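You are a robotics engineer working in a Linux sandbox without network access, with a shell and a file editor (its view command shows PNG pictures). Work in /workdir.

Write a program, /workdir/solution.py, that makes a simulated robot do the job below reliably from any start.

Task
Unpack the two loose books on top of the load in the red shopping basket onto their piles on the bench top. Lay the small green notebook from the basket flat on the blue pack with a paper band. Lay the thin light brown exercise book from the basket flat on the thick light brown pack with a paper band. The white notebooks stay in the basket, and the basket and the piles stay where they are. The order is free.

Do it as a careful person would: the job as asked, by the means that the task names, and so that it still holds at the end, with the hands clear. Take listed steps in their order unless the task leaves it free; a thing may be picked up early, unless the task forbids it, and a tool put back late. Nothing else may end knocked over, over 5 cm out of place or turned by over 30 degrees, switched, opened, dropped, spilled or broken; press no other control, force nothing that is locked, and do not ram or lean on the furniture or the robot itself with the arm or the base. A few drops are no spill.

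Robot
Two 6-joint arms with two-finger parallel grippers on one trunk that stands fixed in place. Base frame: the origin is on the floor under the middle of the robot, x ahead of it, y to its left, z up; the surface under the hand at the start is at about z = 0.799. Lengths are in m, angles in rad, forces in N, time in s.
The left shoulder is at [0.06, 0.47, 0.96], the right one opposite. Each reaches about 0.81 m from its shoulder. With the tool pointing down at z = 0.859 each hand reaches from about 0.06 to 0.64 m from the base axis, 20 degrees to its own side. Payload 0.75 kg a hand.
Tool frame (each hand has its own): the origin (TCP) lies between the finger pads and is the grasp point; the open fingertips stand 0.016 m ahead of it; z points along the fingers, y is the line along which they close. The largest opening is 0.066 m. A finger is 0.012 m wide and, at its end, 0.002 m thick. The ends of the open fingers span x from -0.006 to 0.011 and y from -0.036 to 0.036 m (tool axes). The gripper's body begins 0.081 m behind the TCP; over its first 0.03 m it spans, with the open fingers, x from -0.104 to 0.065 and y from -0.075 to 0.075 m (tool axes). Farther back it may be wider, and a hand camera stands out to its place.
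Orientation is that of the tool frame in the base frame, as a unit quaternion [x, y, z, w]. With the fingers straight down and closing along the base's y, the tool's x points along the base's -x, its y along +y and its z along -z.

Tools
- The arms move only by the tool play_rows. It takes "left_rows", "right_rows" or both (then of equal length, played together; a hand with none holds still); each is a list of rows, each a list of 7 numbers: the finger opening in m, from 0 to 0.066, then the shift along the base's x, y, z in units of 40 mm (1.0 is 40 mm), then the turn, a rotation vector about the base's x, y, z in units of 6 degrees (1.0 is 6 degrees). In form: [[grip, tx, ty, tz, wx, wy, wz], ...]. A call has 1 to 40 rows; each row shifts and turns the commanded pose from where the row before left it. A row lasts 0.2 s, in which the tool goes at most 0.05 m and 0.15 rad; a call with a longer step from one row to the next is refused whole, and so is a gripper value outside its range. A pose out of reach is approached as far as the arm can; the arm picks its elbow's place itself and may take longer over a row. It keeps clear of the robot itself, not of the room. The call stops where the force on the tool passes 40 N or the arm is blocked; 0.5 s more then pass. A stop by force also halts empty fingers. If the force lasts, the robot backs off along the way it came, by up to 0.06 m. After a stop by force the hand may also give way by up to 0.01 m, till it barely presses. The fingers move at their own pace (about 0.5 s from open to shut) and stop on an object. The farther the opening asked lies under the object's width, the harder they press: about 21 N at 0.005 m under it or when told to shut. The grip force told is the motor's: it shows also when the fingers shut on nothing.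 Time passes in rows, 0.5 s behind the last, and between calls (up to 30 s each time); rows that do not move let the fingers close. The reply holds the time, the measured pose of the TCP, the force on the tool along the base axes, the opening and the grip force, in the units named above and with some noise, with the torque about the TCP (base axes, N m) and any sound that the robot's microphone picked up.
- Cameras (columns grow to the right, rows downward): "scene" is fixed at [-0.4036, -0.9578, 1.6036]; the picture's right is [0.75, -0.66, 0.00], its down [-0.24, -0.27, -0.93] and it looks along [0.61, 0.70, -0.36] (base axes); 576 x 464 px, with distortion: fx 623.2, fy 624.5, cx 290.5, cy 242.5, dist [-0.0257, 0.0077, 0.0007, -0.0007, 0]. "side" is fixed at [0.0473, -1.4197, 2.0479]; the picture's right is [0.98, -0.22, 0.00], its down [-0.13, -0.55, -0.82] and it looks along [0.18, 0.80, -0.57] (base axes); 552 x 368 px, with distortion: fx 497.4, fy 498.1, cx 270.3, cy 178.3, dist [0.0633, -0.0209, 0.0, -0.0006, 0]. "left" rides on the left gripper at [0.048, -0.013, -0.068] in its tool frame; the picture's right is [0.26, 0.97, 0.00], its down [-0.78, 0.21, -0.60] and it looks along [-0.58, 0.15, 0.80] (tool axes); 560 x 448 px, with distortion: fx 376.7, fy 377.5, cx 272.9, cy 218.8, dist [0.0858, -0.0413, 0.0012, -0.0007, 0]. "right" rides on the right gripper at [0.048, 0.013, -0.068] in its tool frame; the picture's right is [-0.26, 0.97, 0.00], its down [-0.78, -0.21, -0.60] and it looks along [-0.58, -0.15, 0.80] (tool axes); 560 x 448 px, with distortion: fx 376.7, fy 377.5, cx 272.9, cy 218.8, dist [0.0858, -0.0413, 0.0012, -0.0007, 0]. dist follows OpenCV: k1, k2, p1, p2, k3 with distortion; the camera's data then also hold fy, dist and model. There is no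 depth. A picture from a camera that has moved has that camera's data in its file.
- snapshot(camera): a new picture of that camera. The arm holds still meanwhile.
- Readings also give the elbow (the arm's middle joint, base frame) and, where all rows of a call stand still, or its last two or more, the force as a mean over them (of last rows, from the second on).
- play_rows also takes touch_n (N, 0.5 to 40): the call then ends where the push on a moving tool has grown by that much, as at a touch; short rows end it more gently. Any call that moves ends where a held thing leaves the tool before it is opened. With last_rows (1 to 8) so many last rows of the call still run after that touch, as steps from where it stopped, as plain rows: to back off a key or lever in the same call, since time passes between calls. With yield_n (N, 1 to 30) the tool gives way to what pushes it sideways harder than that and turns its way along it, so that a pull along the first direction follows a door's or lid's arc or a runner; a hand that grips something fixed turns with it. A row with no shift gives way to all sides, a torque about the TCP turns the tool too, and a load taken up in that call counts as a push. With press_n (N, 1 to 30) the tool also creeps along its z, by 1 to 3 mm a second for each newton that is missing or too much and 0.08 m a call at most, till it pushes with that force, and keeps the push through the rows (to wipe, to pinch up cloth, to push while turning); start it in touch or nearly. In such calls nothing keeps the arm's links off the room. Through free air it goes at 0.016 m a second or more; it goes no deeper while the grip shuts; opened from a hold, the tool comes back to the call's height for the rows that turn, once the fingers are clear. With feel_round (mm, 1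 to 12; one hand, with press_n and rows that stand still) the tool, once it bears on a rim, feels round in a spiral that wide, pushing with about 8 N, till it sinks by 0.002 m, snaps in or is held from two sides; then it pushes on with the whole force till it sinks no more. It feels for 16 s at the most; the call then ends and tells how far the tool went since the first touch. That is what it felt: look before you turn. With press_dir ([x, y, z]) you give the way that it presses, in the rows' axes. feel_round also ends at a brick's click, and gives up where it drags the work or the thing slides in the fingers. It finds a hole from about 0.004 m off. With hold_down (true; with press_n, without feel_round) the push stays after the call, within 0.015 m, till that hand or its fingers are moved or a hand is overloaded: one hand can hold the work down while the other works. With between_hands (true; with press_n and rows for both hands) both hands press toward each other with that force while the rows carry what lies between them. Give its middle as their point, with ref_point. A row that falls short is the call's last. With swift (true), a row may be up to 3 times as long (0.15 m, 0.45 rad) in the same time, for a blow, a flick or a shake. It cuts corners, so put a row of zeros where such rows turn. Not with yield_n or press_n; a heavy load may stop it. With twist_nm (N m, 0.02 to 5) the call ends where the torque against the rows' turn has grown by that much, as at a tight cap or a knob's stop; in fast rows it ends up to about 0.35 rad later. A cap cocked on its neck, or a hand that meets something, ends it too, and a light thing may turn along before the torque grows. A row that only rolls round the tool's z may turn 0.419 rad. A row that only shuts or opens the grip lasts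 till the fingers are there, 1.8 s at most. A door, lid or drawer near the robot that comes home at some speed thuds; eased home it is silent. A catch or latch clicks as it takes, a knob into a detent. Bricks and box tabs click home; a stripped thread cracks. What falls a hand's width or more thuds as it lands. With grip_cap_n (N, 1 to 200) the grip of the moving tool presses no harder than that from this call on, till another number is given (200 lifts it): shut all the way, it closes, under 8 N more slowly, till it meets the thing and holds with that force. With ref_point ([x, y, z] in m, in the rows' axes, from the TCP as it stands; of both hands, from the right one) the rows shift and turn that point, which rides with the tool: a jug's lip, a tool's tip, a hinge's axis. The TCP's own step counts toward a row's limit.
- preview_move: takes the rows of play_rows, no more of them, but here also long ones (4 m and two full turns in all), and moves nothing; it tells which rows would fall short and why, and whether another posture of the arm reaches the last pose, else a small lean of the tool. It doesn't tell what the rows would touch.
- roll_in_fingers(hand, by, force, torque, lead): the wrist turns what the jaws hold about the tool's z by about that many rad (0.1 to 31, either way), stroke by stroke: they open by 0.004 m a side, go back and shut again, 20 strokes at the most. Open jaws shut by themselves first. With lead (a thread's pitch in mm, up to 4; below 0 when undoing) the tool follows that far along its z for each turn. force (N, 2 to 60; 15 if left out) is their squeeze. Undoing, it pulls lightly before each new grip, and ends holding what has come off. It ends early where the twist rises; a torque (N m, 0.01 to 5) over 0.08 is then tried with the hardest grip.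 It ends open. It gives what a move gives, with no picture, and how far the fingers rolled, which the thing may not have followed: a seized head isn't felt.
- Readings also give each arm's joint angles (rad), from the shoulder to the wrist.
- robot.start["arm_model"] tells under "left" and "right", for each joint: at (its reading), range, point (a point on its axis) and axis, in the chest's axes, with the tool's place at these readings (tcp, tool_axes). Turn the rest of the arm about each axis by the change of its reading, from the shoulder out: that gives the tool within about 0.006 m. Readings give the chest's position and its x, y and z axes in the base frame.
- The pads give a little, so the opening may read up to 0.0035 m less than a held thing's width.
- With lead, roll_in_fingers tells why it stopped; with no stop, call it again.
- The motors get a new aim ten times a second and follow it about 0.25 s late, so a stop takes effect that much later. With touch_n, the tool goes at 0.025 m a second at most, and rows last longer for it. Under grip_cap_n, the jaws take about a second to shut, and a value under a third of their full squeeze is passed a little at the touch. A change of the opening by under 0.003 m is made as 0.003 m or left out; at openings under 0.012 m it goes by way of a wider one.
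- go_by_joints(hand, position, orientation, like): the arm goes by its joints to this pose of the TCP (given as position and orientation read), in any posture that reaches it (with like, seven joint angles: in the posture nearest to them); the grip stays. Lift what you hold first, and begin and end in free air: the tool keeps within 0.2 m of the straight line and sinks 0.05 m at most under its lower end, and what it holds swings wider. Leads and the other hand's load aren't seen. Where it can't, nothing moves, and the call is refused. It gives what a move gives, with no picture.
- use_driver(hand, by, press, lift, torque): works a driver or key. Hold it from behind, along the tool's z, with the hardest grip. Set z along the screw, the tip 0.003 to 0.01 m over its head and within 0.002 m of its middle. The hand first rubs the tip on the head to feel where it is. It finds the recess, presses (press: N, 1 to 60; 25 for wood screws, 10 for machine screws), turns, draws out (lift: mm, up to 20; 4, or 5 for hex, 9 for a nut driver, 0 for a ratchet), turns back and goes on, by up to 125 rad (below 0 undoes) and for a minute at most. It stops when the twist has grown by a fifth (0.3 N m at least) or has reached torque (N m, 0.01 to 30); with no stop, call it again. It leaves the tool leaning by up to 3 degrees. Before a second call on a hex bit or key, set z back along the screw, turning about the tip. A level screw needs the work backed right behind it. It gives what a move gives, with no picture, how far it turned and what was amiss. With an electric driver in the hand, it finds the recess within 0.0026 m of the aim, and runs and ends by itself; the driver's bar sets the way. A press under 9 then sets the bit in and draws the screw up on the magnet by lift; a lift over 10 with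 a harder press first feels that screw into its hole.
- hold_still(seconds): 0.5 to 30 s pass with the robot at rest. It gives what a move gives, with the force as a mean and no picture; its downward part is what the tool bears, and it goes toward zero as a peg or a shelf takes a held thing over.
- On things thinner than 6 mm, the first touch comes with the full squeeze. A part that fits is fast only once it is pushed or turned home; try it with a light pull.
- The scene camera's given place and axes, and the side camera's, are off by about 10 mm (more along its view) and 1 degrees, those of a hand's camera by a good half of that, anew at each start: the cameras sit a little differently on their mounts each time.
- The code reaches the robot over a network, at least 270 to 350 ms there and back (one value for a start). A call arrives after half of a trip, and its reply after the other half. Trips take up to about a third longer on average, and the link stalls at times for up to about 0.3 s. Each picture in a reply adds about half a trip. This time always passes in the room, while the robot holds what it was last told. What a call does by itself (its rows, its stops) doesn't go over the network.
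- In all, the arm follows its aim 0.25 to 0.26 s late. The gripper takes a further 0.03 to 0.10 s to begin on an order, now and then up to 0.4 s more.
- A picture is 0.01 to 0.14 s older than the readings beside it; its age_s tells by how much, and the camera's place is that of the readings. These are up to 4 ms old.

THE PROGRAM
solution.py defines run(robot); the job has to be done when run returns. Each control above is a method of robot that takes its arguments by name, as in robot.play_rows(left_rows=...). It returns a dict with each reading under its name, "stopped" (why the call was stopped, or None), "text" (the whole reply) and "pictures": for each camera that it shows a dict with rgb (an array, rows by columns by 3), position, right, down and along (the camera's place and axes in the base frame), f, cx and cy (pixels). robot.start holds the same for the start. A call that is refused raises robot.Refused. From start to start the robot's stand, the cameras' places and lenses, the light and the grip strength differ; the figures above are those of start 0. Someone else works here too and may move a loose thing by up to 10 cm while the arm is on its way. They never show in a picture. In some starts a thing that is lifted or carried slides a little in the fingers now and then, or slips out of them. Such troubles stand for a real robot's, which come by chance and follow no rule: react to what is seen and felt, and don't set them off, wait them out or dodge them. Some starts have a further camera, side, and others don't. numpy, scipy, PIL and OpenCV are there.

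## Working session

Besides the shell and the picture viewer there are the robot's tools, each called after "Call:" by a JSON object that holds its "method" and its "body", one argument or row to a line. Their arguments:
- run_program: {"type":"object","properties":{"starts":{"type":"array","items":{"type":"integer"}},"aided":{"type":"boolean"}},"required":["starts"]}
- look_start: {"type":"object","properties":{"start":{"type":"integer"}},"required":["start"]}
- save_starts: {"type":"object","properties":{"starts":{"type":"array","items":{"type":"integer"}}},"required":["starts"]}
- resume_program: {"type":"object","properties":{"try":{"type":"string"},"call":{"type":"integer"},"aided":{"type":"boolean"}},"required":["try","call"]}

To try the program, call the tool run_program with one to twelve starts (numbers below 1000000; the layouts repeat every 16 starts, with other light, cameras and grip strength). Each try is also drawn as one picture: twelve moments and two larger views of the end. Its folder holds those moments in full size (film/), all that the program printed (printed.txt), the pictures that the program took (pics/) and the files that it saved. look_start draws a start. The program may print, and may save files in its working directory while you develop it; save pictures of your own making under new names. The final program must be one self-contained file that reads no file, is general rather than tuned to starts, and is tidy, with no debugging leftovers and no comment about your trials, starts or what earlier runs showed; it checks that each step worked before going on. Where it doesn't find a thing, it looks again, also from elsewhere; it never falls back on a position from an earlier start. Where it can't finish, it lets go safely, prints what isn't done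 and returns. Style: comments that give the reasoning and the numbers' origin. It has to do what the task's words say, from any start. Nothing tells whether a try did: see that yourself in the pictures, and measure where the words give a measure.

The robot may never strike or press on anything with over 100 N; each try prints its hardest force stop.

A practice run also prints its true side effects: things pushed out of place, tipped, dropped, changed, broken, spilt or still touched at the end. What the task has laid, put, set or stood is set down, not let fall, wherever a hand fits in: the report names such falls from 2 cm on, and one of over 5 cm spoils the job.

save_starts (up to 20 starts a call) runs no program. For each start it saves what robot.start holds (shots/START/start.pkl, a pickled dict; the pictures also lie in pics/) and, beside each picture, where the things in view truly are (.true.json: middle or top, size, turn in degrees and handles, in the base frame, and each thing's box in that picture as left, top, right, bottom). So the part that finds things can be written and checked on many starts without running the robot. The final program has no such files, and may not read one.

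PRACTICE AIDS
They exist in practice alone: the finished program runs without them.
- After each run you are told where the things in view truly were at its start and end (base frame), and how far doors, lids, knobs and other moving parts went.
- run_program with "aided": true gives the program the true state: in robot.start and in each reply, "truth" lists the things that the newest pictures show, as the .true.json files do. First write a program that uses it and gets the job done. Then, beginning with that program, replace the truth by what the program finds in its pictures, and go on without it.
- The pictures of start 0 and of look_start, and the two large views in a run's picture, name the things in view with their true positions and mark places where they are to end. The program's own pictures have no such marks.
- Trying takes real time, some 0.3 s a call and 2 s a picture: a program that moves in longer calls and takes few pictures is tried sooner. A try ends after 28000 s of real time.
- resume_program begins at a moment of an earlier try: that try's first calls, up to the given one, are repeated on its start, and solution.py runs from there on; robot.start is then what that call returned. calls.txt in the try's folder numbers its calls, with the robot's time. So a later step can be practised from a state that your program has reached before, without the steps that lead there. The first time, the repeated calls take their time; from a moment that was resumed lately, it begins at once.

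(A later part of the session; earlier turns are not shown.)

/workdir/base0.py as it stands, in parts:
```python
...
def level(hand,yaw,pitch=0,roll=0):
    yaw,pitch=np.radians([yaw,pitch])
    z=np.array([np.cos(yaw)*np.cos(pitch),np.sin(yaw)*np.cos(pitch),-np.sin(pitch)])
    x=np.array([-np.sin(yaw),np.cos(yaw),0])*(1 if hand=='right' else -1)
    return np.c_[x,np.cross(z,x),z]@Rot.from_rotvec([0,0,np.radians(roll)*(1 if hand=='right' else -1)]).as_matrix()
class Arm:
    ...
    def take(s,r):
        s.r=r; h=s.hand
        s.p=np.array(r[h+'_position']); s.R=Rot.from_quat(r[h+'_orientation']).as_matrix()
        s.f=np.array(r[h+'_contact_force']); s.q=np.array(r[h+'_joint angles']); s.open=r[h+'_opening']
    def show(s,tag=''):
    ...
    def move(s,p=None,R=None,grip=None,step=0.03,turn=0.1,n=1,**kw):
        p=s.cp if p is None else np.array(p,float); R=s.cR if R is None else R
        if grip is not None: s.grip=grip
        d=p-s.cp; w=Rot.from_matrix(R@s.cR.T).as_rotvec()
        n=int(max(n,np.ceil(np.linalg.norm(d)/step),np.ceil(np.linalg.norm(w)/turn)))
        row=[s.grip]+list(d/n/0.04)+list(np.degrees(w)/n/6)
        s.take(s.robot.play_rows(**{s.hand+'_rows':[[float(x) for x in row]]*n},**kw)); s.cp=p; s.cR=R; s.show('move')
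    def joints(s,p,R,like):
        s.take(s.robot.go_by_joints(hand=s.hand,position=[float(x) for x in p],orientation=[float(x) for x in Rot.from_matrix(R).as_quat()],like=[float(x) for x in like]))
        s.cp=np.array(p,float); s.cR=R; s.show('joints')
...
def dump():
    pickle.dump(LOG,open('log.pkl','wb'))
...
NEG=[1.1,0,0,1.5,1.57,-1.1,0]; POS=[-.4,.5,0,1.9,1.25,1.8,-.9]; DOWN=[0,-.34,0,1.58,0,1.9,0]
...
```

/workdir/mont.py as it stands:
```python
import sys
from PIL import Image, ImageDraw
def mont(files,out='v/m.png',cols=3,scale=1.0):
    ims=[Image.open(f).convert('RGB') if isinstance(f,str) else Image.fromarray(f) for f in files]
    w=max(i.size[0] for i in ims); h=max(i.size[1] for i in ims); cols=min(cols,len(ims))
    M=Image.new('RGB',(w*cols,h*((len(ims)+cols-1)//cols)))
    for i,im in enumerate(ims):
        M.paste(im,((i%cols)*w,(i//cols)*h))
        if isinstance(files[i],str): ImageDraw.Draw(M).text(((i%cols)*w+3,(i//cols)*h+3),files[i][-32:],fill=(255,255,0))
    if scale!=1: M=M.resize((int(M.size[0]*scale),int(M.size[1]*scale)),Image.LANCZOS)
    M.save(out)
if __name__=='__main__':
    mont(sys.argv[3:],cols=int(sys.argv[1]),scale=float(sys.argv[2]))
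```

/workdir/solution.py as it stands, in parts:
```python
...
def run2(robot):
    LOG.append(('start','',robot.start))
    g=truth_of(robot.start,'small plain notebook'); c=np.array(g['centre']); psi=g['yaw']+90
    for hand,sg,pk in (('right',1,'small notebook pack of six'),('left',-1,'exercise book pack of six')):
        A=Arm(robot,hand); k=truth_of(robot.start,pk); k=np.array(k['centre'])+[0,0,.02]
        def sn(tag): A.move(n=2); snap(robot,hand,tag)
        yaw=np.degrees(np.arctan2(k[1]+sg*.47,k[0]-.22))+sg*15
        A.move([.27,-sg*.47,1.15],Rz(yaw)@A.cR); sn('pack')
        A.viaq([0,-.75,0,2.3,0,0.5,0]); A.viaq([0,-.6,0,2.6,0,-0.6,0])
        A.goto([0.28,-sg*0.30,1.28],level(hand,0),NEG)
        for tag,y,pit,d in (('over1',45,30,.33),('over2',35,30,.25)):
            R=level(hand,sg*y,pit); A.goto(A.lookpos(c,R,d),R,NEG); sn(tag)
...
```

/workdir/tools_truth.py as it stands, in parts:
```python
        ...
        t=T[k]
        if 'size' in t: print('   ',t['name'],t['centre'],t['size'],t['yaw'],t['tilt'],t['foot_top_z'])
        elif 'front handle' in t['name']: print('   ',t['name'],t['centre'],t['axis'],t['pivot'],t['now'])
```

```bash
cd /workdir; cat > vis0.py <<'E'
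import numpy as np, cv2
from scipy.ndimage import map_coordinates
from scipy.spatial.transform import Rotation as Rot
from scipy.optimize import least_squares
def unit(v): return v/np.linalg.norm(v,axis=-1,keepdims=True)
def sample(img,pix):
    pix=np.asarray(pix,np.float32); flat=pix.reshape(-1,pix.shape[-2],2)
    out=cv2.remap(img,flat,None,cv2.INTER_LINEAR,borderMode=cv2.BORDER_REPLICATE)
    return out.reshape(pix.shape[:-1]+img.shape[2:])
class Picture:
    def __init__(s,p):
        s.rgb=p['rgb']; s.h,s.w=s.rgb.shape[:2]
        s.K=np.array([[p['f'],0,p['cx']],[0,p.get('fy',p['f']),p['cy']],[0,0,1.]]); s.dist=np.array(p.get('dist',np.zeros(5)),float)
        s.pos=np.array(p['position'],float); s.rot=Rot.from_matrix(np.c_[p['right'],p['down'],p['along']]).as_matrix()
        r,g,b=np.moveaxis(np.log(cv2.GaussianBlur(s.rgb.astype(np.float32),(0,0),0.8)+12),2,0)
        s.feat=np.dstack([(r+g+b)/3,g-(r+b)/2,r-b])
    def pix(s,c):
        c=np.asarray(c,float); n=c[...,:2]/np.maximum(c[...,2:],1e-3)
        r2=np.minimum((n*n).sum(-1,keepdims=True),1.5); k1,k2,p1,p2,k3=s.dist; x,y=n[...,:1],n[...,1:]
        d=n*(1+r2*(k1+r2*(k2+r2*k3)))+(r2<1.5)*np.concatenate([2*p1*x*y+p2*(r2+2*x*x),p1*(r2+2*y*y)+2*p2*x*y],-1)
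        return d*np.diag(s.K)[:2]+s.K[:2,2]
    def rays(s,pix):
        n=cv2.undistortPoints(np.asarray(pix,float).reshape(-1,1,2),s.K,s.dist)[:,0]
        return np.c_[n,np.ones(len(n))]
def finger_outline(g,back,x0=0):
    out=[]
    for sd in (-1,1):
        out.append(np.array([[x0+.005+.21*back,sd*(g/2+.0013+.43*back),.016-back],[x0+.005,sd*(g/2+.0013),.016],[x0+.005,sd*g/2,.016],[x0-.005,sd*g/2,.016],[x0-.005-.33*back,sd*(g/2+.076*back),.016-back]]))
    return out
def calibrate(pics,t,C,g=0.066):
    pts=[];nrm=[]
    P=pics[0]
    for o in finger_outline(g,.018):
        mid=P.pix((o-t)@C).mean(0)
        for a,b in ((0,1),(2,3),(3,4)):
            q=o[a]+np.linspace(.08,.92,10)[:,None]*(o[b]-o[a]); u=P.pix((q-t)@C); n=unit((u[-1]-u[0])[::-1]*[1,-1]); n*=np.sign(n@(u.mean(0)-mid))
            pts.append(q); nrm.append(np.tile(n,(10,1)))
    pts=np.vstack(pts); nrm=np.vstack(nrm); cam=(pts-t)@C
    lum=np.mean([p.feat[...,0] for p in pics],0).astype(np.float32)
    best=np.zeros(3)
    for span,n,blur in ((.010,21,2.5),(.0015,11,.8)):
        G=np.stack(np.meshgrid(*[np.linspace(-span,span,n)]*3),-1).reshape(-1,3)*[1,1,1.5]+best
        u=P.pix(cam[None]-G[:,None]); sm=cv2.GaussianBlur(lum,(0,0),blur)
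        step=sample(sm,u+nrm*blur)-sample(sm,u-nrm*blur)
        sc=np.tanh(step/.4).mean(1); best=G[sc.argmax()]
    return t+C@best,sc.max(),best
def mount(r,hand):
    P=Picture(r['pictures'][hand]); R=Rot.from_quat(r[hand+'_orientation']).as_matrix()
    return R.T@(P.pos-r[hand+'_position']),R.T@P.rot
E
python3 - <<'E'
from vis0 import *
import pickle,time
from mont import mont
np.set_printoptions(precision=2,suppress=True,linewidth=150)
ims=[]
for h in ('left','right'):
    A=[]
    for s in range(16):
        r=pickle.load(open(f'shots/{s}/start.pkl','rb')); t,C=mount(r,h); P=Picture(r['pictures'][h]); t0=time.time()
        t2,sc,b=calibrate([P],t,C); A.append(np.r_[(t2-t),b]*1000); print(h,s,t*1000,A[-1],round(float(sc),2),round(time.time()-t0,2))
        im=np.clip(255*(P.rgb/255.)**0.55,0,255).astype(np.uint8)
        for o in finger_outline(.066,.045): cv2.polylines(im,[np.int32(P.pix((o-t2)@C)*16)],False,(255,0,0),1,cv2.LINE_AA,4)
        ims.append(im[60:300,60:500])
    print(np.mean(A,0),np.std(A,0))
mont(ims[::2],cols=4,scale=0.9)
E
```

```text
left 0 [ 47.6  -12.57 -67.55] [-6.93 -3.35  4.99 -5.    1.7   7.5 ] 0.66 0.07
left 1 [ 47.94 -12.7  -67.92] [-7.38  2.97  2.91  1.    4.6   7.05] 0.74 0.04
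left 2 [ 47.94 -12.6  -67.82] [-4.35 -5.36  1.64 -6.3   1.3   3.  ] 0.59 0.05
left 3 [ 47.9  -12.2  -67.42] [-1.73  1.79  4.03  1.3  -0.7   4.5 ] 0.73 0.04
left 4 [ 47.62 -12.49 -67.62] [-8.23  0.11 -0.33 -2.    6.6   4.5 ] 0.57 0.05
left 5 [ 47.71 -12.4  -67.51] [-6.75  5.5   3.46  3.6   4.3   7.5 ] 0.77 0.05
left 6 [ 47.81 -12.36 -68.04] [ 4.79  0.07  2.68  1.3  -5.3  -0.6 ] 0.74 0.05
left 7 [ 47.74 -12.3  -67.42] [-6.7   3.54  2.74  1.7   4.3   6.6 ] 0.71 0.04
left 8 [ 47.64 -12.16 -67.65] [-0.62  1.51  3.01  1.3  -1.    3.  ] 0.77 0.04
left 9 [ 47.82 -12.53 -67.79] [-4.74 -0.09  2.79 -1.3   2.    4.95] 0.63 0.04
left 10 [ 47.47 -12.71 -67.92] [-2.78 -5.16 -1.01 -5.7   1.7   0.  ] 0.75 0.04
left 11 [ 47.85 -12.6  -67.42] [-6.75  4.18  1.82  2.3   5.    6.  ] 0.81 0.04
left 12 [ 47.91 -12.46 -68.04] [-8.97  4.76  4.42  2.3   5.3   9.45] 0.73 0.05
left 13 [ 47.74 -12.46 -67.75] [-3.42 -0.13  3.73 -1.    0.4   4.95] 0.64 0.05
left 14 [ 47.53 -12.25 -68.05] [-4.58 -1.17 -0.64 -2.3   3.7   1.95] 0.61 0.05
left 15 [ 47.64 -12.5  -67.82] [ 4.09  1.59 -9.14  2.6   2.6  -9.45] 0.71 0.05
[-4.07  0.67  1.69 -0.39  2.28  3.81] [3.93 3.17 3.28 3.02 2.89 4.33]
right 0 [ 46.78  12.49 -66.85] [ 0.25  2.44 -5.53  2.3   2.6  -4.95] 0.7 0.05
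right 1 [ 46.71  13.03 -67.3 ] [-3.02 -2.87 -3.47 -2.    5.   -0.6 ] 0.82 0.04
right 2 [ 46.68  13.03 -67.2 ] [-10.61   1.32   3.29   4.     6.     8.55] 0.78 0.04
right 3 [ 43.25  11.8  -62.43] [  3.1    8.81 -17.59   7.7    6.3  -17.25] 0.62 0.04
right 4 [ 46.71  12.96 -67.05] [-5.58  6.48 -2.2   7.7   4.3   0.45] 0.83 0.04
right 5 [ 46.63  12.84 -67.2 ] [ -0.27  -0.79 -12.3   -0.7    7.7   -9.6 ] 0.78 0.05
right 6 [ 46.71  12.76 -67.25] [-7.85  0.3   6.75  2.3   2.    9.9 ] 0.82 0.05
right 7 [ 46.65  12.58 -66.85] [-5.75  1.27 -5.2   2.7   7.3  -1.05] 0.84 0.05
right 8 [ 46.53  12.54 -67.  ] [-4.47  4.72 -4.18  5.7   5.   -1.5 ] 0.79 0.05
right 9 [ 46.69  12.65 -67.2 ] [-5.54 -0.13  2.73  1.3   2.7   5.4 ] 0.84 0.05
right 10 [ 46.58  12.83 -67.3 ] [ 2.88 -2.75  3.41 -3.4  -3.7   1.5 ] 0.86 0.05
right 11 [ 46.71  12.86 -66.95] [-12.18  -3.52   9.82  -0.3    4.3   15.45] 0.89 0.05
right 12 [ 46.81  12.79 -67.13] [ 4.49  1.19 -2.9   0.   -2.   -5.1 ] 0.81 0.04
right 13 [ 46.57  12.67 -66.96] [-4.53 -1.2   5.11  0.    0.7   6.9 ] 0.83 0.05
right 14 [ 46.61  12.86 -66.95] [  9.52   3.25  -5.62   0.7   -4.7  -10.5 ] 0.84 0.05
right 15 [ 46.86  12.88 -66.98] [-11.18   0.46   3.82   3.3    6.3    9.45] 0.75 0.04
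[-3.17  1.19 -1.5   1.96  3.11  0.44] [5.92 3.27 6.93 3.09 3.69 8.4 ]
```

View /workdir/v/m.png

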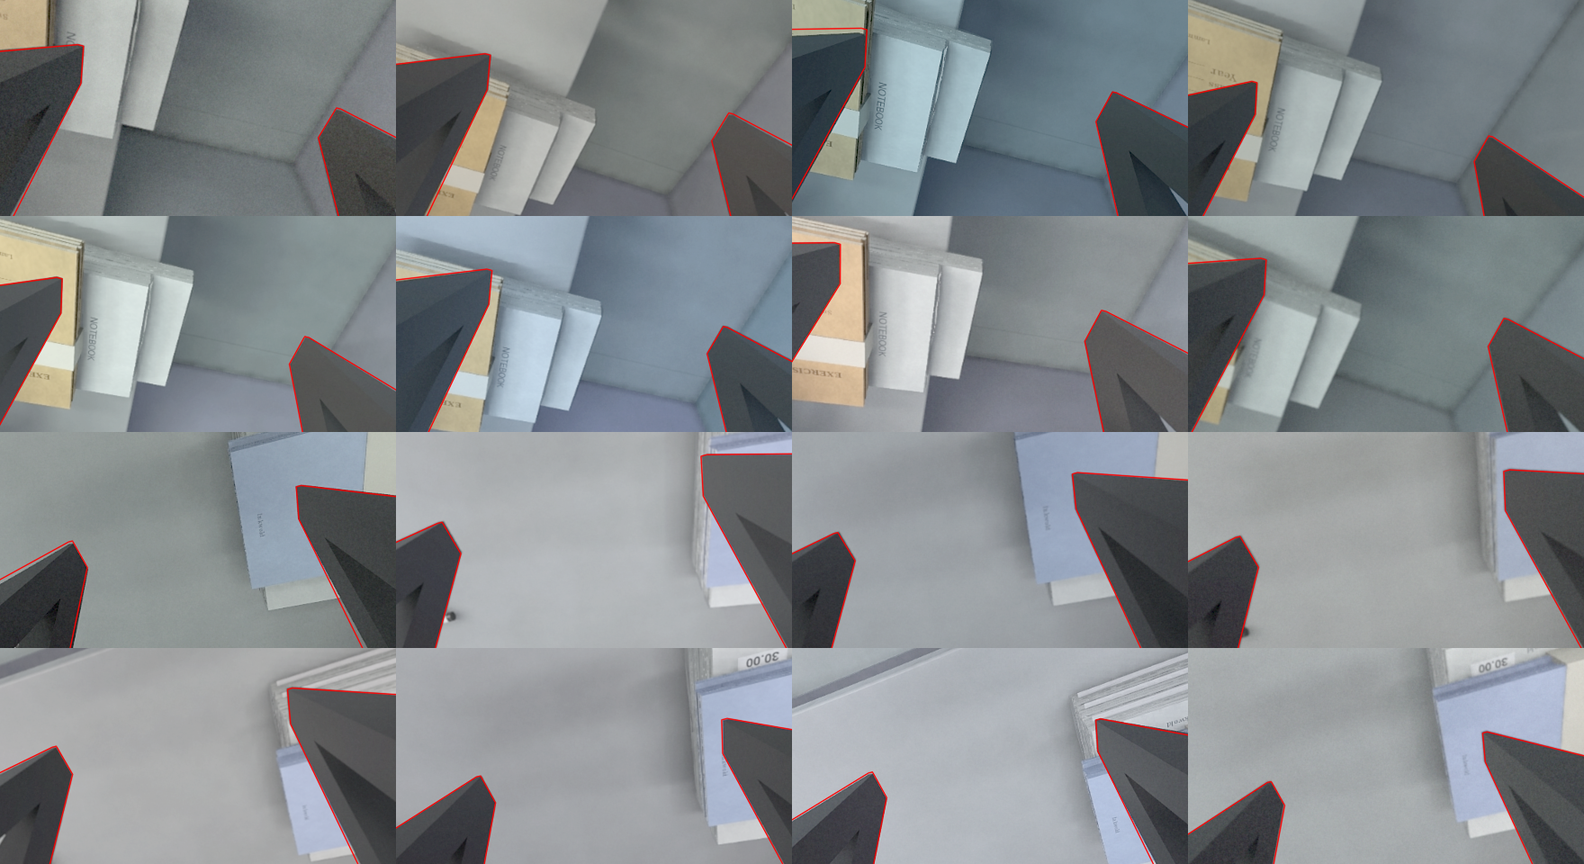

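```bash
cd /workdir; cat >> vis0.py <<'E'
def corners(c,yaw,L,W):
    u=np.array([np.cos(yaw),np.sin(yaw),0]); v=np.array([-u[1],u[0],0])
    return np.array([c+a*u*L/2+b*v*W/2 for a,b in ((-1,1),(-1,-1),(1,-1),(1,1))])
SCORE={'green':lambda f:f[...,1]-.35*np.maximum(f[...,2]-.1,0)-.3*np.maximum(-.3-f[...,2],0),
 'brown':lambda f:.25*f[...,2]+2*np.minimum(f[...,1]+.0,0),
 'blue':lambda f:-.45*f[...,2]}
def free_mask(P,t,C,g,grow=5):
    m=np.ones((P.h,P.w),np.uint8); m[:3]=m[-3:]=0; m[:,:3]=m[:,-3:]=0
    for sd in (-1,1):
        pts=[[.0037+x,sd*(g/2+y),.016-b] for b in (0,.03,.05,.07) for x in (.005+.21*b,-.005-.3*b) for y in (.076*b,.0013+.43*b)]
        cv2.fillConvexPoly(m,cv2.convexHull(np.int32(P.pix((np.array(pts)-t)@C))),0)
    return cv2.erode(m,np.ones((2*grow+1,)*2,np.uint8)).astype(np.float32)
def top_colour(P,poly,free,kind):
    m=np.zeros((P.h,P.w),np.uint8); cv2.fillConvexPoly(m,cv2.convexHull(np.int32(poly)),1); m=cv2.dilate(m,np.ones((15,15),np.uint8))
    f=P.feat[(m>0)&(free>0)]; f=f[f[:,0]>np.log(75)]
    s=SCORE[kind](f); top=np.percentile(s,95)
    return np.median(f[s>top-.05],0)
def likeness(P,col,kind):
    sig={'green':[.3,.05,.12],'brown':[.3,.07,.22],'blue':[.3,.07,.12]}[kind]
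    d2=(((P.feat-col)/sig)**2).sum(-1)
    return (1/(1+(d2/2)**2)).astype(np.float32)
def find_edge(P,pts,n,reach,like,free):
    offs=np.arange(-reach,reach+.1); grid=pts[:,None]+offs[None,:,None]*n
    ok=sample(free,grid)>.99; ok&=(grid>0).all(-1)&(grid<[P.w-1,P.h-1]).all(-1)
    resp=ok*sum(sample(like,grid-k*n)-sample(like,grid+k*n) for k in (1,2.5,4))/3
    N=len(pts); s=np.linspace(-1,1,N); length=np.linalg.norm(pts[-1]-pts[0])
    tilts=np.arange(-1,1.001,1/max(2,int(min(reach,.08*length))))*min(reach,.08*length)
    idx=np.clip(np.rint(np.arange(len(offs))[None,:,None]+tilts[:,None,None]*s).astype(int),0,len(offs)-1)
    vote=resp[np.arange(N),idx].sum(-1); i,j=np.unravel_index(vote.argmax(),vote.shape)
    q=pts+(offs[j]+tilts[i]*s)[:,None]*n
    good=resp[np.arange(N),idx[i,j]]>.3
    if good.sum()<6: return None
    q=q[good]; rgb=P.rgb.astype(np.float32); tg=n[::-1]*[1,-1]; o=np.arange(-4,4.1,.5)
    for _ in range(2):
        pr=np.mean([sample(rgb,q[:,None]+o[None,:,None]*n+k*tg) for k in (-2,-1,0,1,2)],0)
        a,b=pr[:,:3].mean(1),pr[:,-3:].mean(1); d=a-b
        fr=((pr-b[:,None])*d[:,None]).sum(-1)/((d*d).sum(-1)[:,None]+1e-6)
        q=q+((np.clip(fr[:,3:-3],0,1)-.5).sum(1)*.5)[:,None]*n
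    r=P.rays(q)[:,:2]*P.K[0,0]
    vx,vy,x0,y0=cv2.fitLine(np.float32(r),cv2.DIST_HUBER,.5,.01,.001).ravel()
    e=(r-[x0,y0])@[-vy,vx]; along=((r-[x0,y0])@[vx,vy])[np.abs(e)<1.2]
    if len(along)<6: return None
    ends=np.array([x0,y0])+np.outer([along.min(),along.max()],[vx,vy])
    return np.c_[ends/P.K[0,0],[1,1]],len(along),N,e.std()
def edge_samples(P,cam,k,free,margin=0):
    a,b=cam[k],cam[(k+1)%4]; q=a+np.linspace(.02,.98,400)[:,None]*(b-a); u=P.pix(q)
    ok=(q[:,2]>.02)&(u>-margin).all(1)&(u<np.array([P.w,P.h])+margin).all(1); u=u[ok]
    if len(u)<2: return None
    s=np.r_[0,np.cumsum(np.linalg.norm(np.diff(u,axis=0),axis=1))]
    if s[-1]<30: return None
    u=u[np.minimum(np.searchsorted(s,np.arange(0,s[-1],4)),len(u)-1)]
    n=unit((u[-1]-u[0])[::-1]*[-1,1])
    return u,n
def line_res(cam,k,ends,f):
    N=np.cross(cam[k],cam[(k+1)%4]); return ends@N/np.linalg.norm(N[:2])*f
E
cat > errs.py <<'E'
from vis0 import *
import pickle,sys
from mont import mont
np.set_printoptions(precision=1,suppress=True,linewidth=170)
import vis0
_fo=vis0.finger_outline; vis0.finger_outline=lambda g,b:_fo(g,b,.0037)
ims=[];OUT=[]
for s in (0,2,3,8):
    L=pickle.load(open(f'runs/004_start{s}/log.pkl','rb')); T={t['name']:t for t in (L[0][2]['truth'] if isinstance(L[0][2]['truth'],list) else L[0][2]['truth']['things'])}
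    a,b=T['exercise book pack of six']['centre'],T['small notebook pack of six']['centre']; psi=np.arctan2(b[0]-a[0],a[1]-b[1])
    for h in ('right','left'):
        V=[(t,r) for t,c,r in L if c==h and '_' not in t]; t,C=mount(L[0][2],h)
        t,_,_=calibrate([Picture(r['pictures'][h]) for _,r in V],np.array([.047,.0127*np.sign(t[1]),-.0673]),C); x=np.zeros(6)
        print(s,h,'cam',t*1000)
        for tag,r in V:
            P=Picture(r['pictures'][h]); p=np.array(r[h+'_position']); R=P.rot@C.T
            if tag[:3] in('pac','hov'): k=T['small notebook pack of six' if h=='right' else 'exercise book pack of six']; kind='blue' if h=='right' else 'brown'
            else: k=T['small plain notebook']; kind='green'
            X=corners(np.r_[k['centre'][:2],k['foot_top_z'][1]],psi+(np.pi/2 if kind=='blue' else 0),.21,.15)
            free=free_mask(P,t,C,.066)
            def cam(x):
                Rt=Rot.from_rotvec(np.radians(x[3:])).as_matrix()@R
                return ((X-p-x[:3]/1000)@Rt-t)@C
            if tag in('pack','hov1','over1'): x=np.zeros(6)
            for reach in (40,20,8):
                c=cam(x); col=top_colour(P,P.pix(c),free,kind); like=likeness(P,col,kind); E=[]
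                for e in range(4):
                    z=edge_samples(P,c,e,free)
                    z=z and find_edge(P,*z,reach,like,free)
                    if z: E.append((e,z))
                o=least_squares(lambda x:np.concatenate([x/[10,10,10,3,3,3]]+[line_res(cam(x),e,z[0],377)/.7 for e,z in E]),x,loss='soft_l1' if reach>10 else 'linear'); x=o.x
            sd=np.sqrt(np.diag(np.linalg.inv(o.jac.T@o.jac)))
            print('  ',tag.ljust(6),x,'tool',x[3:]@R,'sd',sd[[2,4]],len(E),'chi',round(2*o.cost,1),(col*100).round(0)); OUT.append((s,h,tag,x.copy(),o.jac.T@o.jac,r[h+'_joint angles'],2*o.cost))
            im=P.rgb.copy()
            for e,z in E: cv2.line(im,*[tuple(np.int32(v*16)) for v in P.pix(z[0])],(255,0,0),1,cv2.LINE_AA,4)
            ims.append(im)
pickle.dump((OUT,ims),open('v/errs.pkl','wb'))
E
python3 errs.py
```

```text
0 right cam [ 50.8  14.7 -72.8]Traceback (most recent call last):
  File "/workdir/errs.py", line 16, in <module>
    P=Picture(r['pictures'][h]); p=np.array(r[h+'_position']); R=P.rot@C.T
                                            ~^^^^^^^^^^^^^^^
KeyError: 'right_position'
```

```bash
cd /workdir; python3 - <<'E'
s=open('errs.py').read()
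s=s.replace("t,C=mount(L[0][2],h)\n","t,C=mount(L[0][2],h); tn=t\n").replace("p=np.array(r[h+'_position']); R=P.rot@C.T","R=P.rot@C.T; p=P.pos-R@tn").replace("r[h+'_joint angles']","(p,R)")
open('errs.py','w').write(s)
E
python3 errs.py
```

```text
0 right cam [ 50.8  14.7 -72.8]
   pack   [23.4 -6.3 -3.   3.8  4.4  3.3] tool [-5.8 -0.1 -3.3] sd [2.7 0.5] 4 chi 28.8 [495.   1. -31.]
   over1  [ 4.3 -0.8  0.8  0.6 -1.3  1.6] tool [-1.3  1.1 -1.3] sd [1.6 0.2] 4 chi 3.1 [504.  15.  -8.]
   over2  [ 5.2  0.2  0.8 -0.1 -1.   1.6] tool [-0.8  1.  -1.4] sd [0.9 0.2] 4 chi 1.1 [505.  15.  -8.]
   pre1   [ 6.2  0.  -2.1 -1.9 -0.3  1.2] tool [ 0.   0.8 -2.1] sd [0.7 0.1] 4 chi 1.3 [495.  15.  -8.]
   pre2   [ 3.6  2.  -2.7 -2.   0.1 -0.1] tool [ 0.4 -0.1 -2. ] sd [1.4 0.2] 3 chi 0.8 [509.  14.  -8.]
   pre3   [-0.2 -0.3 -3.1 -1.7  0.1 -0.4] tool [ 0.4 -0.4 -1.7] sd [0.5 0.1] 3 chi 0.7 [514.  14.  -8.]
   hov1   [ 6.7 -5.1  6.6  2.3 -2.4  0.4] tool [-2.3  0.4 -2.4] sd [6.1 0.6] 3 chi 2.5 [503.   1. -31.]
   hov2   [  9.5 -29.7   7.7   7.1   0.5   8.2] tool [-7.   8.2  0.6] sd [2.8 0.3] 3 chi 37.0 [497.   1. -31.]
0 left cam [ 44.4 -15.9 -62.4]
   pack   [ 3.2  5.4 -0.6  1.2  1.   1.5] tool [ 0.2  1.5 -1.5] sd [3.7 0.5] 4 chi 2.8 [481.   9.  55.]
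   over1  [ 2.1 -5.9  3.1 -0.7 -1.2  1.3] tool [ 1.3 -1.3 -0.4] sd [1.5 0.2] 4 chi 2.7 [504.  14.  -2.]
   over2  [ 0.3 -5.8  3.1 -0.6 -1.7  0.9] tool [ 1.7 -1.  -0. ] sd [0.8 0.2] 4 chi 1.4 [511.  14.  -2.]
   pre1   [-6.4 -5.1  6.4 -1.8 -2.5 -0.1] tool [ 2.8  0.3 -1.3] sd [0.7 0.1] 4 chi 6.0 [512.  14.  -2.]
   pre2   [-1.5 -5.   4.2 -1.3 -2.6 -0.7] tool [ 2.8  0.6 -0.8] sd [1.6 0.2] 3 chi 3.0 [503.  14.  -2.]
   pre3   [-1.1 -1.5  4.5 -1.  -2.6 -0.9] tool [ 2.8  0.8 -0.5] sd [0.6 0.1] 3 chi 1.7 [502.  13.  -2.]
   hov1   [ 3.7 -7.9  2.7 -1.4 -2.2 -3.2] tool [ 2.2  3.2 -1.4] sd [7.  1.3] 2 chi 2.7 [470.  10.  58.]
   hov2   [-36.4 -14.1   8.4  -4.6  -5.9 -11.9] tool [ 6.  11.8 -4.7] sd [3.  0.4] 3 chi 71.6 [478.  10.  58.]
2 right cam [ 39.8  14.2 -64. ]
   pack   [-2.4 -2.4  6.  -1.8 -2.3 -0.9] tool [ 2.9 -0.1  0.9] sd [3.2 0.4] 4 chi 1.7 [503.  -6. -31.]
   over1  [ -4.8   1.2 -11.7  -2.7  -0.   -2. ] tool [ 1.9 -2.7 -0.7] sd [2.1 0.3] 4 chi 4.0 [507.  11.  -9.]
   over2  [-3.7 -3.9 -9.7 -2.1  0.1 -1.7] tool [ 1.3 -2.4 -0.5] sd [1.6 0.3] 4 chi 3.5 [500.  11.  -9.]
   pre1   [-8.6 -5.7 -3.3 -0.5  0.3 -2.2] tool [ 0.5 -2.2  0.2] sd [3.7 0.6] 3 chi 1.7 [512.  11.  -9.]
   pre2   [-6.9 -6.8  1.  -0.2 -0.8 -1.8] tool [-0.6 -1.9 -0.1] sd [1.9 0.3] 3 chi 1.4 [498.  11.  -9.]
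   pre3   [-2.2 -4.9  1.9 -0.4 -1.  -2.1] tool [-0.7 -2.3 -0.2] sd [0.5 0.1] 3 chi 1.2 [510.  10.  -9.]Traceback (most recent call last):
  File "/workdir/errs.py", line 26, in <module>
    c=cam(x); col=top_colour(P,P.pix(c),free,kind); like=likeness(P,col,kind); E=[]
                  ~~~~~~~~~~^^^^^^^^^^^^^^^^^^^^^^
  File "/workdir/vis0.py", line 65, in top_colour
    s=SCORE[kind](f); top=np.percentile(s,95)
                          ~~~~~~~~~~~~~^^^^^^
    return _quantile_unchecked(
        a, q, axis, out, overwrite_input, method, keepdims, weights)
    return _ureduce(a,
                    func=_quantile_ureduce_func,
    ...<5 lines>...
                    overwrite_input=overwrite_input,
                    method=method)
    r = func(a, **kwargs)
    result = _quantile(arr,
                       quantiles=q,
    ...<2 lines>...
                       out=out,
                       weights=wgt)
    slices_having_nans = np.isnan(arr[-1, ...])
                                  ~~~^^^^^^^^^
IndexError: index -1 is out of bounds for axis 0 with size 0
```

```bash
cd /workdir; sed -i "s/^        for tag,r in V:/        for tag,r in V:\n            if (s,h,tag[:3])==(2,'right','hov'): continue/" errs.py; python3 errs.py 2>&1 | tail -45; python3 - <<'E'
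import pickle
from mont import mont
O,ims=pickle.load(open('v/errs.pkl','rb'))
sel=[i for i,o in enumerate(O) if o[-1]>11][:8]; print([O[i][:3] for i in sel])
mont([ims[i] for i in sel],cols=4,scale=.75)
E
```

```text
2 left cam [ 47.3 -17.9 -66.1]
   pack   [-4.7  3.7 10.7  0.5  0.4  1.3] tool [-0.1  0.6 -1.4] sd [3.8 0.4] 4 chi 2.0 [486.  12.  61.]
   over1  [ 1.1  0.1 -0.7 -1.1 -0.4  1.2] tool [ 1.1 -0.8 -1.1] sd [1.3 0.2] 4 chi 0.9 [507.  14.   1.]
   over2  [-1.1 -1.8  3.1 -0.7 -0.4  1.2] tool [ 0.7 -0.9 -1. ] sd [0.9 0.2] 4 chi 1.8 [505.  14.   1.]
   pre1   [-3.1 -1.7  4.6 -1.6 -0.8  0.3] tool [ 1.2 -0.1 -1.3] sd [0.7 0.2] 4 chi 0.9 [512.  14.   1.]
   pre2   [-1.5 -0.6  3.9 -1.7 -1.  -0.4] tool [ 1.4  0.4 -1.3] sd [1.9 0.3] 3 chi 0.7 [517.  14.   1.]
   pre3   [-2.  -0.4  4.2 -1.7 -0.9 -0.6] tool [ 1.3  0.6 -1.4] sd [1.7 0.2] 3 chi 0.8 [512.  14.   1.]
   hov1   [ 1.3 -3.8  1.4 -1.5 -1.  -1.1] tool [ 1.1  1.1 -1.4] sd [7.1 1.3] 2 chi 0.7 [477.  12.  63.]
   hov2   [-34.   -3.1   6.3  -5.6  -5.1 -10.1] tool [ 5.7 10.2 -4.8] sd [3.  0.3] 3 chi 56.9 [485.  12.  62.]
3 right cam [ 50.2  20.5 -80.9]
   pack   [-3.6  1.4  5.2 -1.5  0.7 -2.2] tool [0.4 1.6 2.2] sd [3.2 0.5] 4 chi 1.6 [526.  -3. -32.]
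   over1  [ 6.4  3.5  4.8  2.3  0.7 -0.5] tool [-1.1  0.6  2.1] sd [1.8 0.3] 4 chi 2.4 [526.  11. -14.]
   over2  [ 4.8  5.1  5.   2.   0.3 -0.3] tool [-0.9  0.6  1.7] sd [1.  0.2] 4 chi 3.3 [538.  11. -13.]
   pre1   [ 2.6  5.5  3.2  2.3 -0.7  1. ] tool [-0.9  1.4  2. ] sd [0.8 0.2] 4 chi 1.3 [537.  11. -14.]
   pre2   [ 3.1  5.4  0.4  2.1 -0.2  2. ] tool [-0.4  2.1  2. ] sd [1.8 0.3] 3 chi 1.4 [538.  10. -14.]
   pre3   [23.1  9.9 -1.9  1.8 -0.4 -0. ] tool [-0.5  0.   1.8] sd [0.7 0.1] 3 chi 9.9 [538.  10. -14.]
   hov1   [ 0.7 -1.8  4.   0.1  2.   2.3] tool [0.2 2.3 2. ] sd [6.3 0.6] 3 chi 1.4 [533.  -3. -32.]
   hov2   [  0.5 -28.2   5.8   6.1   4.6  10. ] tool [-5.5 10.1  5.2] sd [3.2 0.3] 3 chi 39.6 [540.  -3. -32.]
3 left cam [ 50.9  -9.9 -66.3]
   pack   [14.2  4.3 11.1  0.9  1.1  1.6] tool [ 0.1  1.4 -1.6] sd [3.6 0.4] 4 chi 10.2 [525.   5.  38.]
   over1  [ 1.   1.1 -0.7 -0.8  1.6  2.4] tool [-0.6 -1.2 -2.6] sd [1.4 0.2] 4 chi 1.1 [538.  10. -19.]
   over2  [ 0.1  1.  -0.4 -1.   1.2  2.5] tool [-0.5 -1.3 -2.6] sd [0.9 0.2] 4 chi 1.1 [530.  10. -19.]
   pre1   [ 0.   2.2  3.4 -2.4  0.5  1.7] tool [ 0.1 -1.2 -2.7] sd [0.7 0.2] 4 chi 1.2 [535.  10. -19.]
   pre2   [-0.7  2.   4.8 -2.7  0.3  1. ] tool [ 0.4 -1.  -2.7] sd [1.8 0.2] 3 chi 1.2 [538.  10. -19.]
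   pre3   [-0.6  1.5  4.7 -2.7  0.2  0.9] tool [ 0.5 -0.9 -2.7] sd [1.3 0.2] 3 chi 1.2 [536.  10. -19.]
   hov1   [-3.3  1.4  3.4 -2.8 -1.1 -0.4] tool [ 1.4  0.4 -2.7] sd [6.6 0.9] 3 chi 1.4 [512.   5.  40.]
   hov2   [-33.5  -1.6   9.4  -6.7  -4.7  -9.5] tool [ 5.3  9.6 -6.1] sd [2.9 0.3] 3 chi 54.6 [512.   5.  40.]
8 right cam [ 45.7  17.2 -71.1]
   pack   [-2.9  0.6  5.8 -0.8 -3.1  0.5] tool [ 2.7 -1.7 -0.6] sd [3.2 0.4] 4 chi 2.4 [514.  -6. -27.]
   over1  [-9.9 -2.4 -4.1 -2.3  0.  -1.1] tool [ 1.6 -1.7 -0.8] sd [1.5 0.2] 4 chi 6.4 [509.  12.  -2.]
   over2  [-11.3  -3.4  -3.2  -2.1   0.2  -1.2] tool [ 1.4 -1.9 -0.8] sd [1.2 0.2] 4 chi 5.4 [503.  12.  -2.]
   pre1   [ -3.5 -10.9  -3.8  -1.4  -1.2  -1.3] tool [-0.8 -1.6 -1.4] sd [3.8 0.5] 3 chi 3.6 [506.  12.  -3.]
   pre2   [ 1.5 -7.6  1.8 -1.3 -1.8 -1.2] tool [-1.4 -1.3 -1.7] sd [1.6 0.2] 3 chi 5.7 [505.  12.  -3.]
   pre3   [ 2.1 -8.2  2.6 -1.4 -1.9 -1.3] tool [-1.5 -1.4 -1.8] sd [1.2 0.2] 3 chi 7.4 [509.  11.  -3.]
   hov1   [ 12.  -38.8  -9.8   9.3   3.8   6.6] tool [-9.4  6.8  3.3] sd [5.5 0.5] 3 chi 42.9 [509.  -6. -27.]
   hov2   [  1.  -27.1  -1.9   2.2   2.4   7.6] tool [-2.2  7.6  2.3] sd [2.7 0.3] 3 chi 32.5 [501.  -6. -27.]
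8 left cam [ 50.5 -10.8 -64.6]
   pack   [ 7.2  6.6  4.7 -1.5  0.4  2.7] tool [ 1.4 -0.7 -2.7] sd [3.7 0.4] 4 chi 4.5 [499.  14.  51.]
   over1  [ 0.6 -1.1  1.8 -2.   2.2  2.2] tool [-0.2 -0.4 -3.7] sd [1.6 0.2] 4 chi 1.7 [525.  16.  -8.]
   over2  [ 0.6 -1.1  1.4 -2.3  1.8  2.2] tool [-0.3 -0.4 -3.6] sd [1.  0.2] 4 chi 1.7 [525.  16.  -8.]
   pre1   [-1.1 -0.1  0.6 -4.   0.9  1.1] tool [-0.5 -0.3 -4.2] sd [0.7 0.1] 4 chi 7.0 [528.  16.  -8.]
   pre2   [-1.8 -2.6  0.7 -4.   1.   1.8] tool [-0.7 -1.6 -4.1] sd [1.4 0.2] 3 chi 5.3 [524.  16.  -8.]
   pre3   [ 3.1 -0.9 -0.  -3.8  1.   2. ] tool [-0.6 -1.9 -3.9] sd [0.7 0.1] 3 chi 3.1 [535.  15.  -9.]
   hov1   [-4.   0.5 -0.  -3.6 -0.2  0.5] tool [-0.1 -0.5 -3.6] sd [6.3 0.9] 3 chi 1.7 [495.  15.  53.]
   hov2   [-33.8  -5.4   5.9  -6.5  -4.5  -7.8] tool [ 4.   7.9 -6.8] sd [2.9 0.4] 3 chi 49.1 [507.  15.  52.]
[(0, 'right', 'pack'), (0, 'right', 'hov2'), (0, 'left', 'hov2'), (2, 'left', 'hov2'), (3, 'right', 'hov2'), (3, 'left', 'hov2'), (8, 'right', 'hov1'), (8, 'right', 'hov2')]
```

View /workdir/v/m.png

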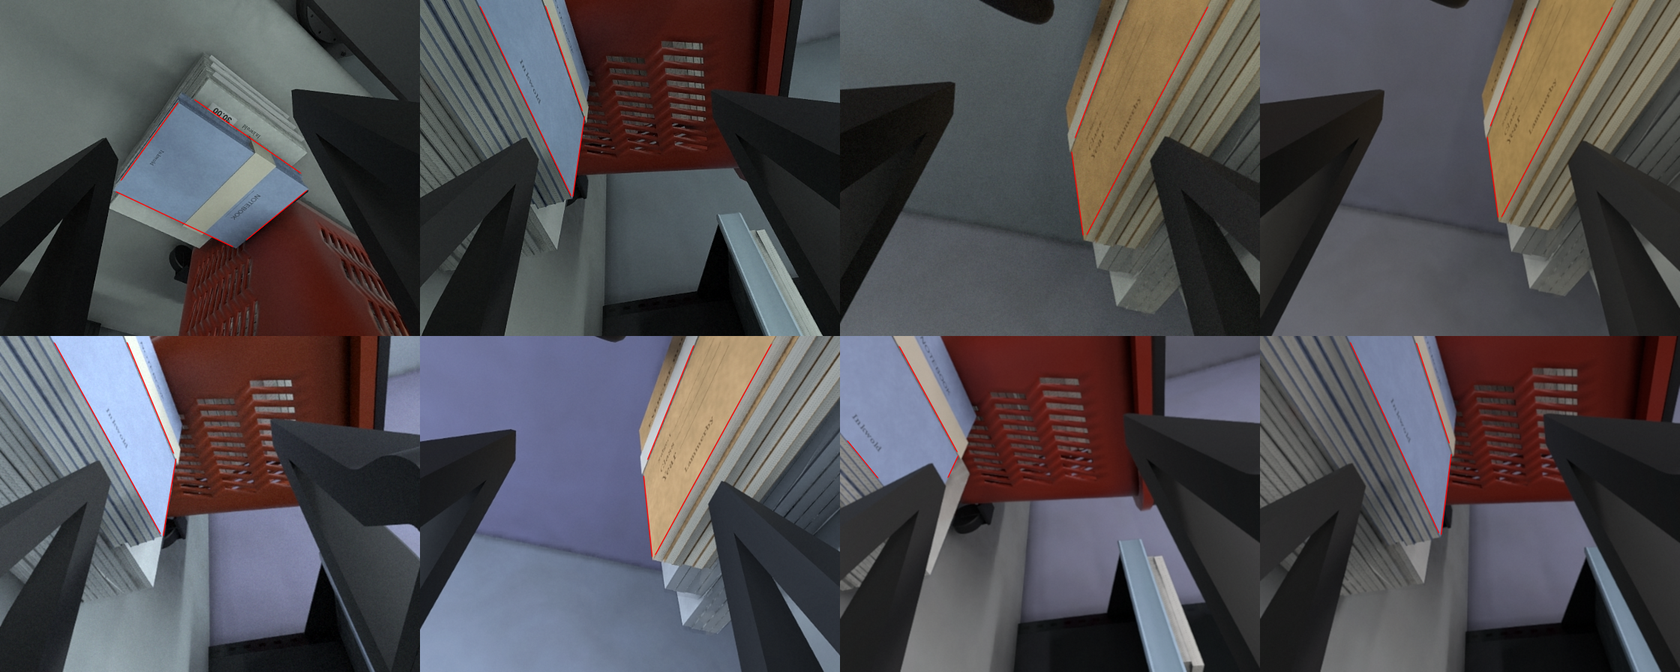

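```bash
cd /workdir; cat base0.py - > solution.py <<'E'
def run(robot):
    import sys
    global VERB
    so=sys.stdout; sys.stdout=open('out.txt','w')
    try: run2(robot)
    finally: sys.stdout.close(); sys.stdout=so
def run2(robot):
    global VERB
    A=Arm(robot,'right'); hand='right'
    def sh(s,tag=''): print(tag,'t',s.r['t'],'c',(s.cp*1000).round(0),'dp',((s.p-s.cp)*1000).round(1),'dR',np.degrees(Rot.from_matrix(s.R@s.cR.T).as_rotvec()).round(1),'f',s.f.round(0),s.r['stopped'] or '')
    Arm.show=sh
    A.viaq([0,-.75,0,2.3,0,0.5,0]); A.viaq([0,-.6,0,2.6,0,-0.6,0])
    A.goto([0.28,-0.30,1.28],level(hand,0),NEG)
    A.goto([.26,0,1.26],level(hand,10,10),NEG)
    A.move([.28,0,1.21],level(hand,0,0))
    A.move(n=2); A.move(n=10); A.move(n=20)
    for i in range(5): A.move(A.cp+[.02,0,0],step=.01)
    for i in range(6): A.move(A.cp+[0,0,.004])
    for i in range(6): A.move(A.cp+[0,0,-.004])
    for i in range(4): A.move(A.cp+[0,.004,0])
    for i in range(4): A.move(A.cp+[0,-.004,0])
    A.move(A.cp+[-.1,0,0])
    A.move(A.cp+[0,0,.05]); A.move(A.cp+[0,0,-.05]); A.move(A.cp+[0,0,.05],step=.005); A.move(A.cp+[0,0,-.05],step=.005)
    A.move(A.cp+[.06,0,0],touch_n=8)
    print(robot.preview_move(right_rows=[[.066,0,1,0,0,0,0]]*5))
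    A.move(A.cp+[0,.2,0]); print(A.r['text'][:300], [k for k in A.r if 'left' not in k]); print(A.r['text'][-400:])
    A.cp=A.p.copy(); A.cR=A.R.copy(); A.move(A.cp+[0,-.1,0]); A.move()
    try:
        A.joints([.3,-.1,1.25],level(hand,0),NEG); A.move()
        A.joints([.3,-.3,1.25],level(hand,10),NEG); A.move()
        A.joints([.36,-.42,1.22],level(hand,45),POS); A.move(); print(A.q)
    except robot.Refused as e: print(e)
E
```

```text
(no output)
```

Call:
{"method": "run_program", "body": {
  "starts": [8]
}}

```text
start 8: the program ran to its end; ended at 79 s after 49 calls; force stops 0; side effects: none; picture: runs/005_start8/film.png
truly, at the start (base frame, m): small plain notebook middle [0.543, 0.012, 1.181], turned -86.0 degrees; small notebook pack of six middle [0.543, -0.304, 0.916], turned 4.0 degrees; exercise book middle [0.572, 0.009, 1.174], turned -86.0 degrees; exercise book pack of six middle [0.496, 0.324, 0.891], turned -86.0 degrees; bench basket pull handle middle [0.618, 0.3, 1.016], turned to -0.0 degrees (shut 0.0, open 140.0); notebook pack of four middle [0.515, 0.345, 0.851], turned 4.0 degrees; notebook pack of four middle [0.511, 0.395, 0.811], turned 4.0 degrees; notebook pack of five middle [0.562, -0.303, 0.878], turned -86.0 degrees; bench basket front handle middle [0.626, 0.199, 1.153], turned to -0.0 degrees (shut 0.0, open 92.0); notebook pack of five middle [0.562, -0.303, 0.843], turned -86.0 degrees
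truly, at the end (base frame, m): small plain notebook middle [0.543, 0.012, 1.181], turned -86.0 degrees; small notebook pack of six middle [0.543, -0.304, 0.916], turned 4.0 degrees; exercise book middle [0.572, 0.009, 1.174], turned -86.0 degrees; exercise book pack of six middle [0.496, 0.324, 0.891], turned -86.0 degrees; bench basket pull handle middle [0.618, 0.3, 1.016], turned to -0.0 degrees (shut 0.0, open 140.0); notebook pack of four middle [0.515, 0.345, 0.851], turned 4.0 degrees; bench basket rear handle middle [0.652, -0.162, 1.153], turned to -0.0 degrees (shut 0.0, open 92.0); notebook pack of four middle [0.511, 0.395, 0.811], turned 4.0 degrees; notebook pack of five middle [0.562, -0.303, 0.878], turned -86.0 degrees; bench basket front handle middle [0.626, 0.199, 1.153], turned to -0.0 degrees (shut 0.0, open 92.0); notebook pack of five middle [0.562, -0.303, 0.843], turned -86.0 degrees
truly, parts that move: bench basket pull handle turns from 0 (shut) to 140 (open) degrees: -0 at the start, -0 to -0 on the way, -0 at the end; bench basket front handle turns from 0 (shut) to 92 (open) degrees: -0 at the start, -0 to -0 on the way, -0 at the end; bench basket rear handle turns from 0 (shut) to 92 (open) degrees: -0 at the start, -0 to -0 on the way, -0 at the end; white grid notebook cover turns from 0 (shut) to 180 (open) degrees: -0 at the start, -0 to -0 on the way, -0 at the end; white ruled notebook cover turns from 0 (shut) to 180 (open) degrees: -0 at the start, -0 to -0 on the way, -0 at the end
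```

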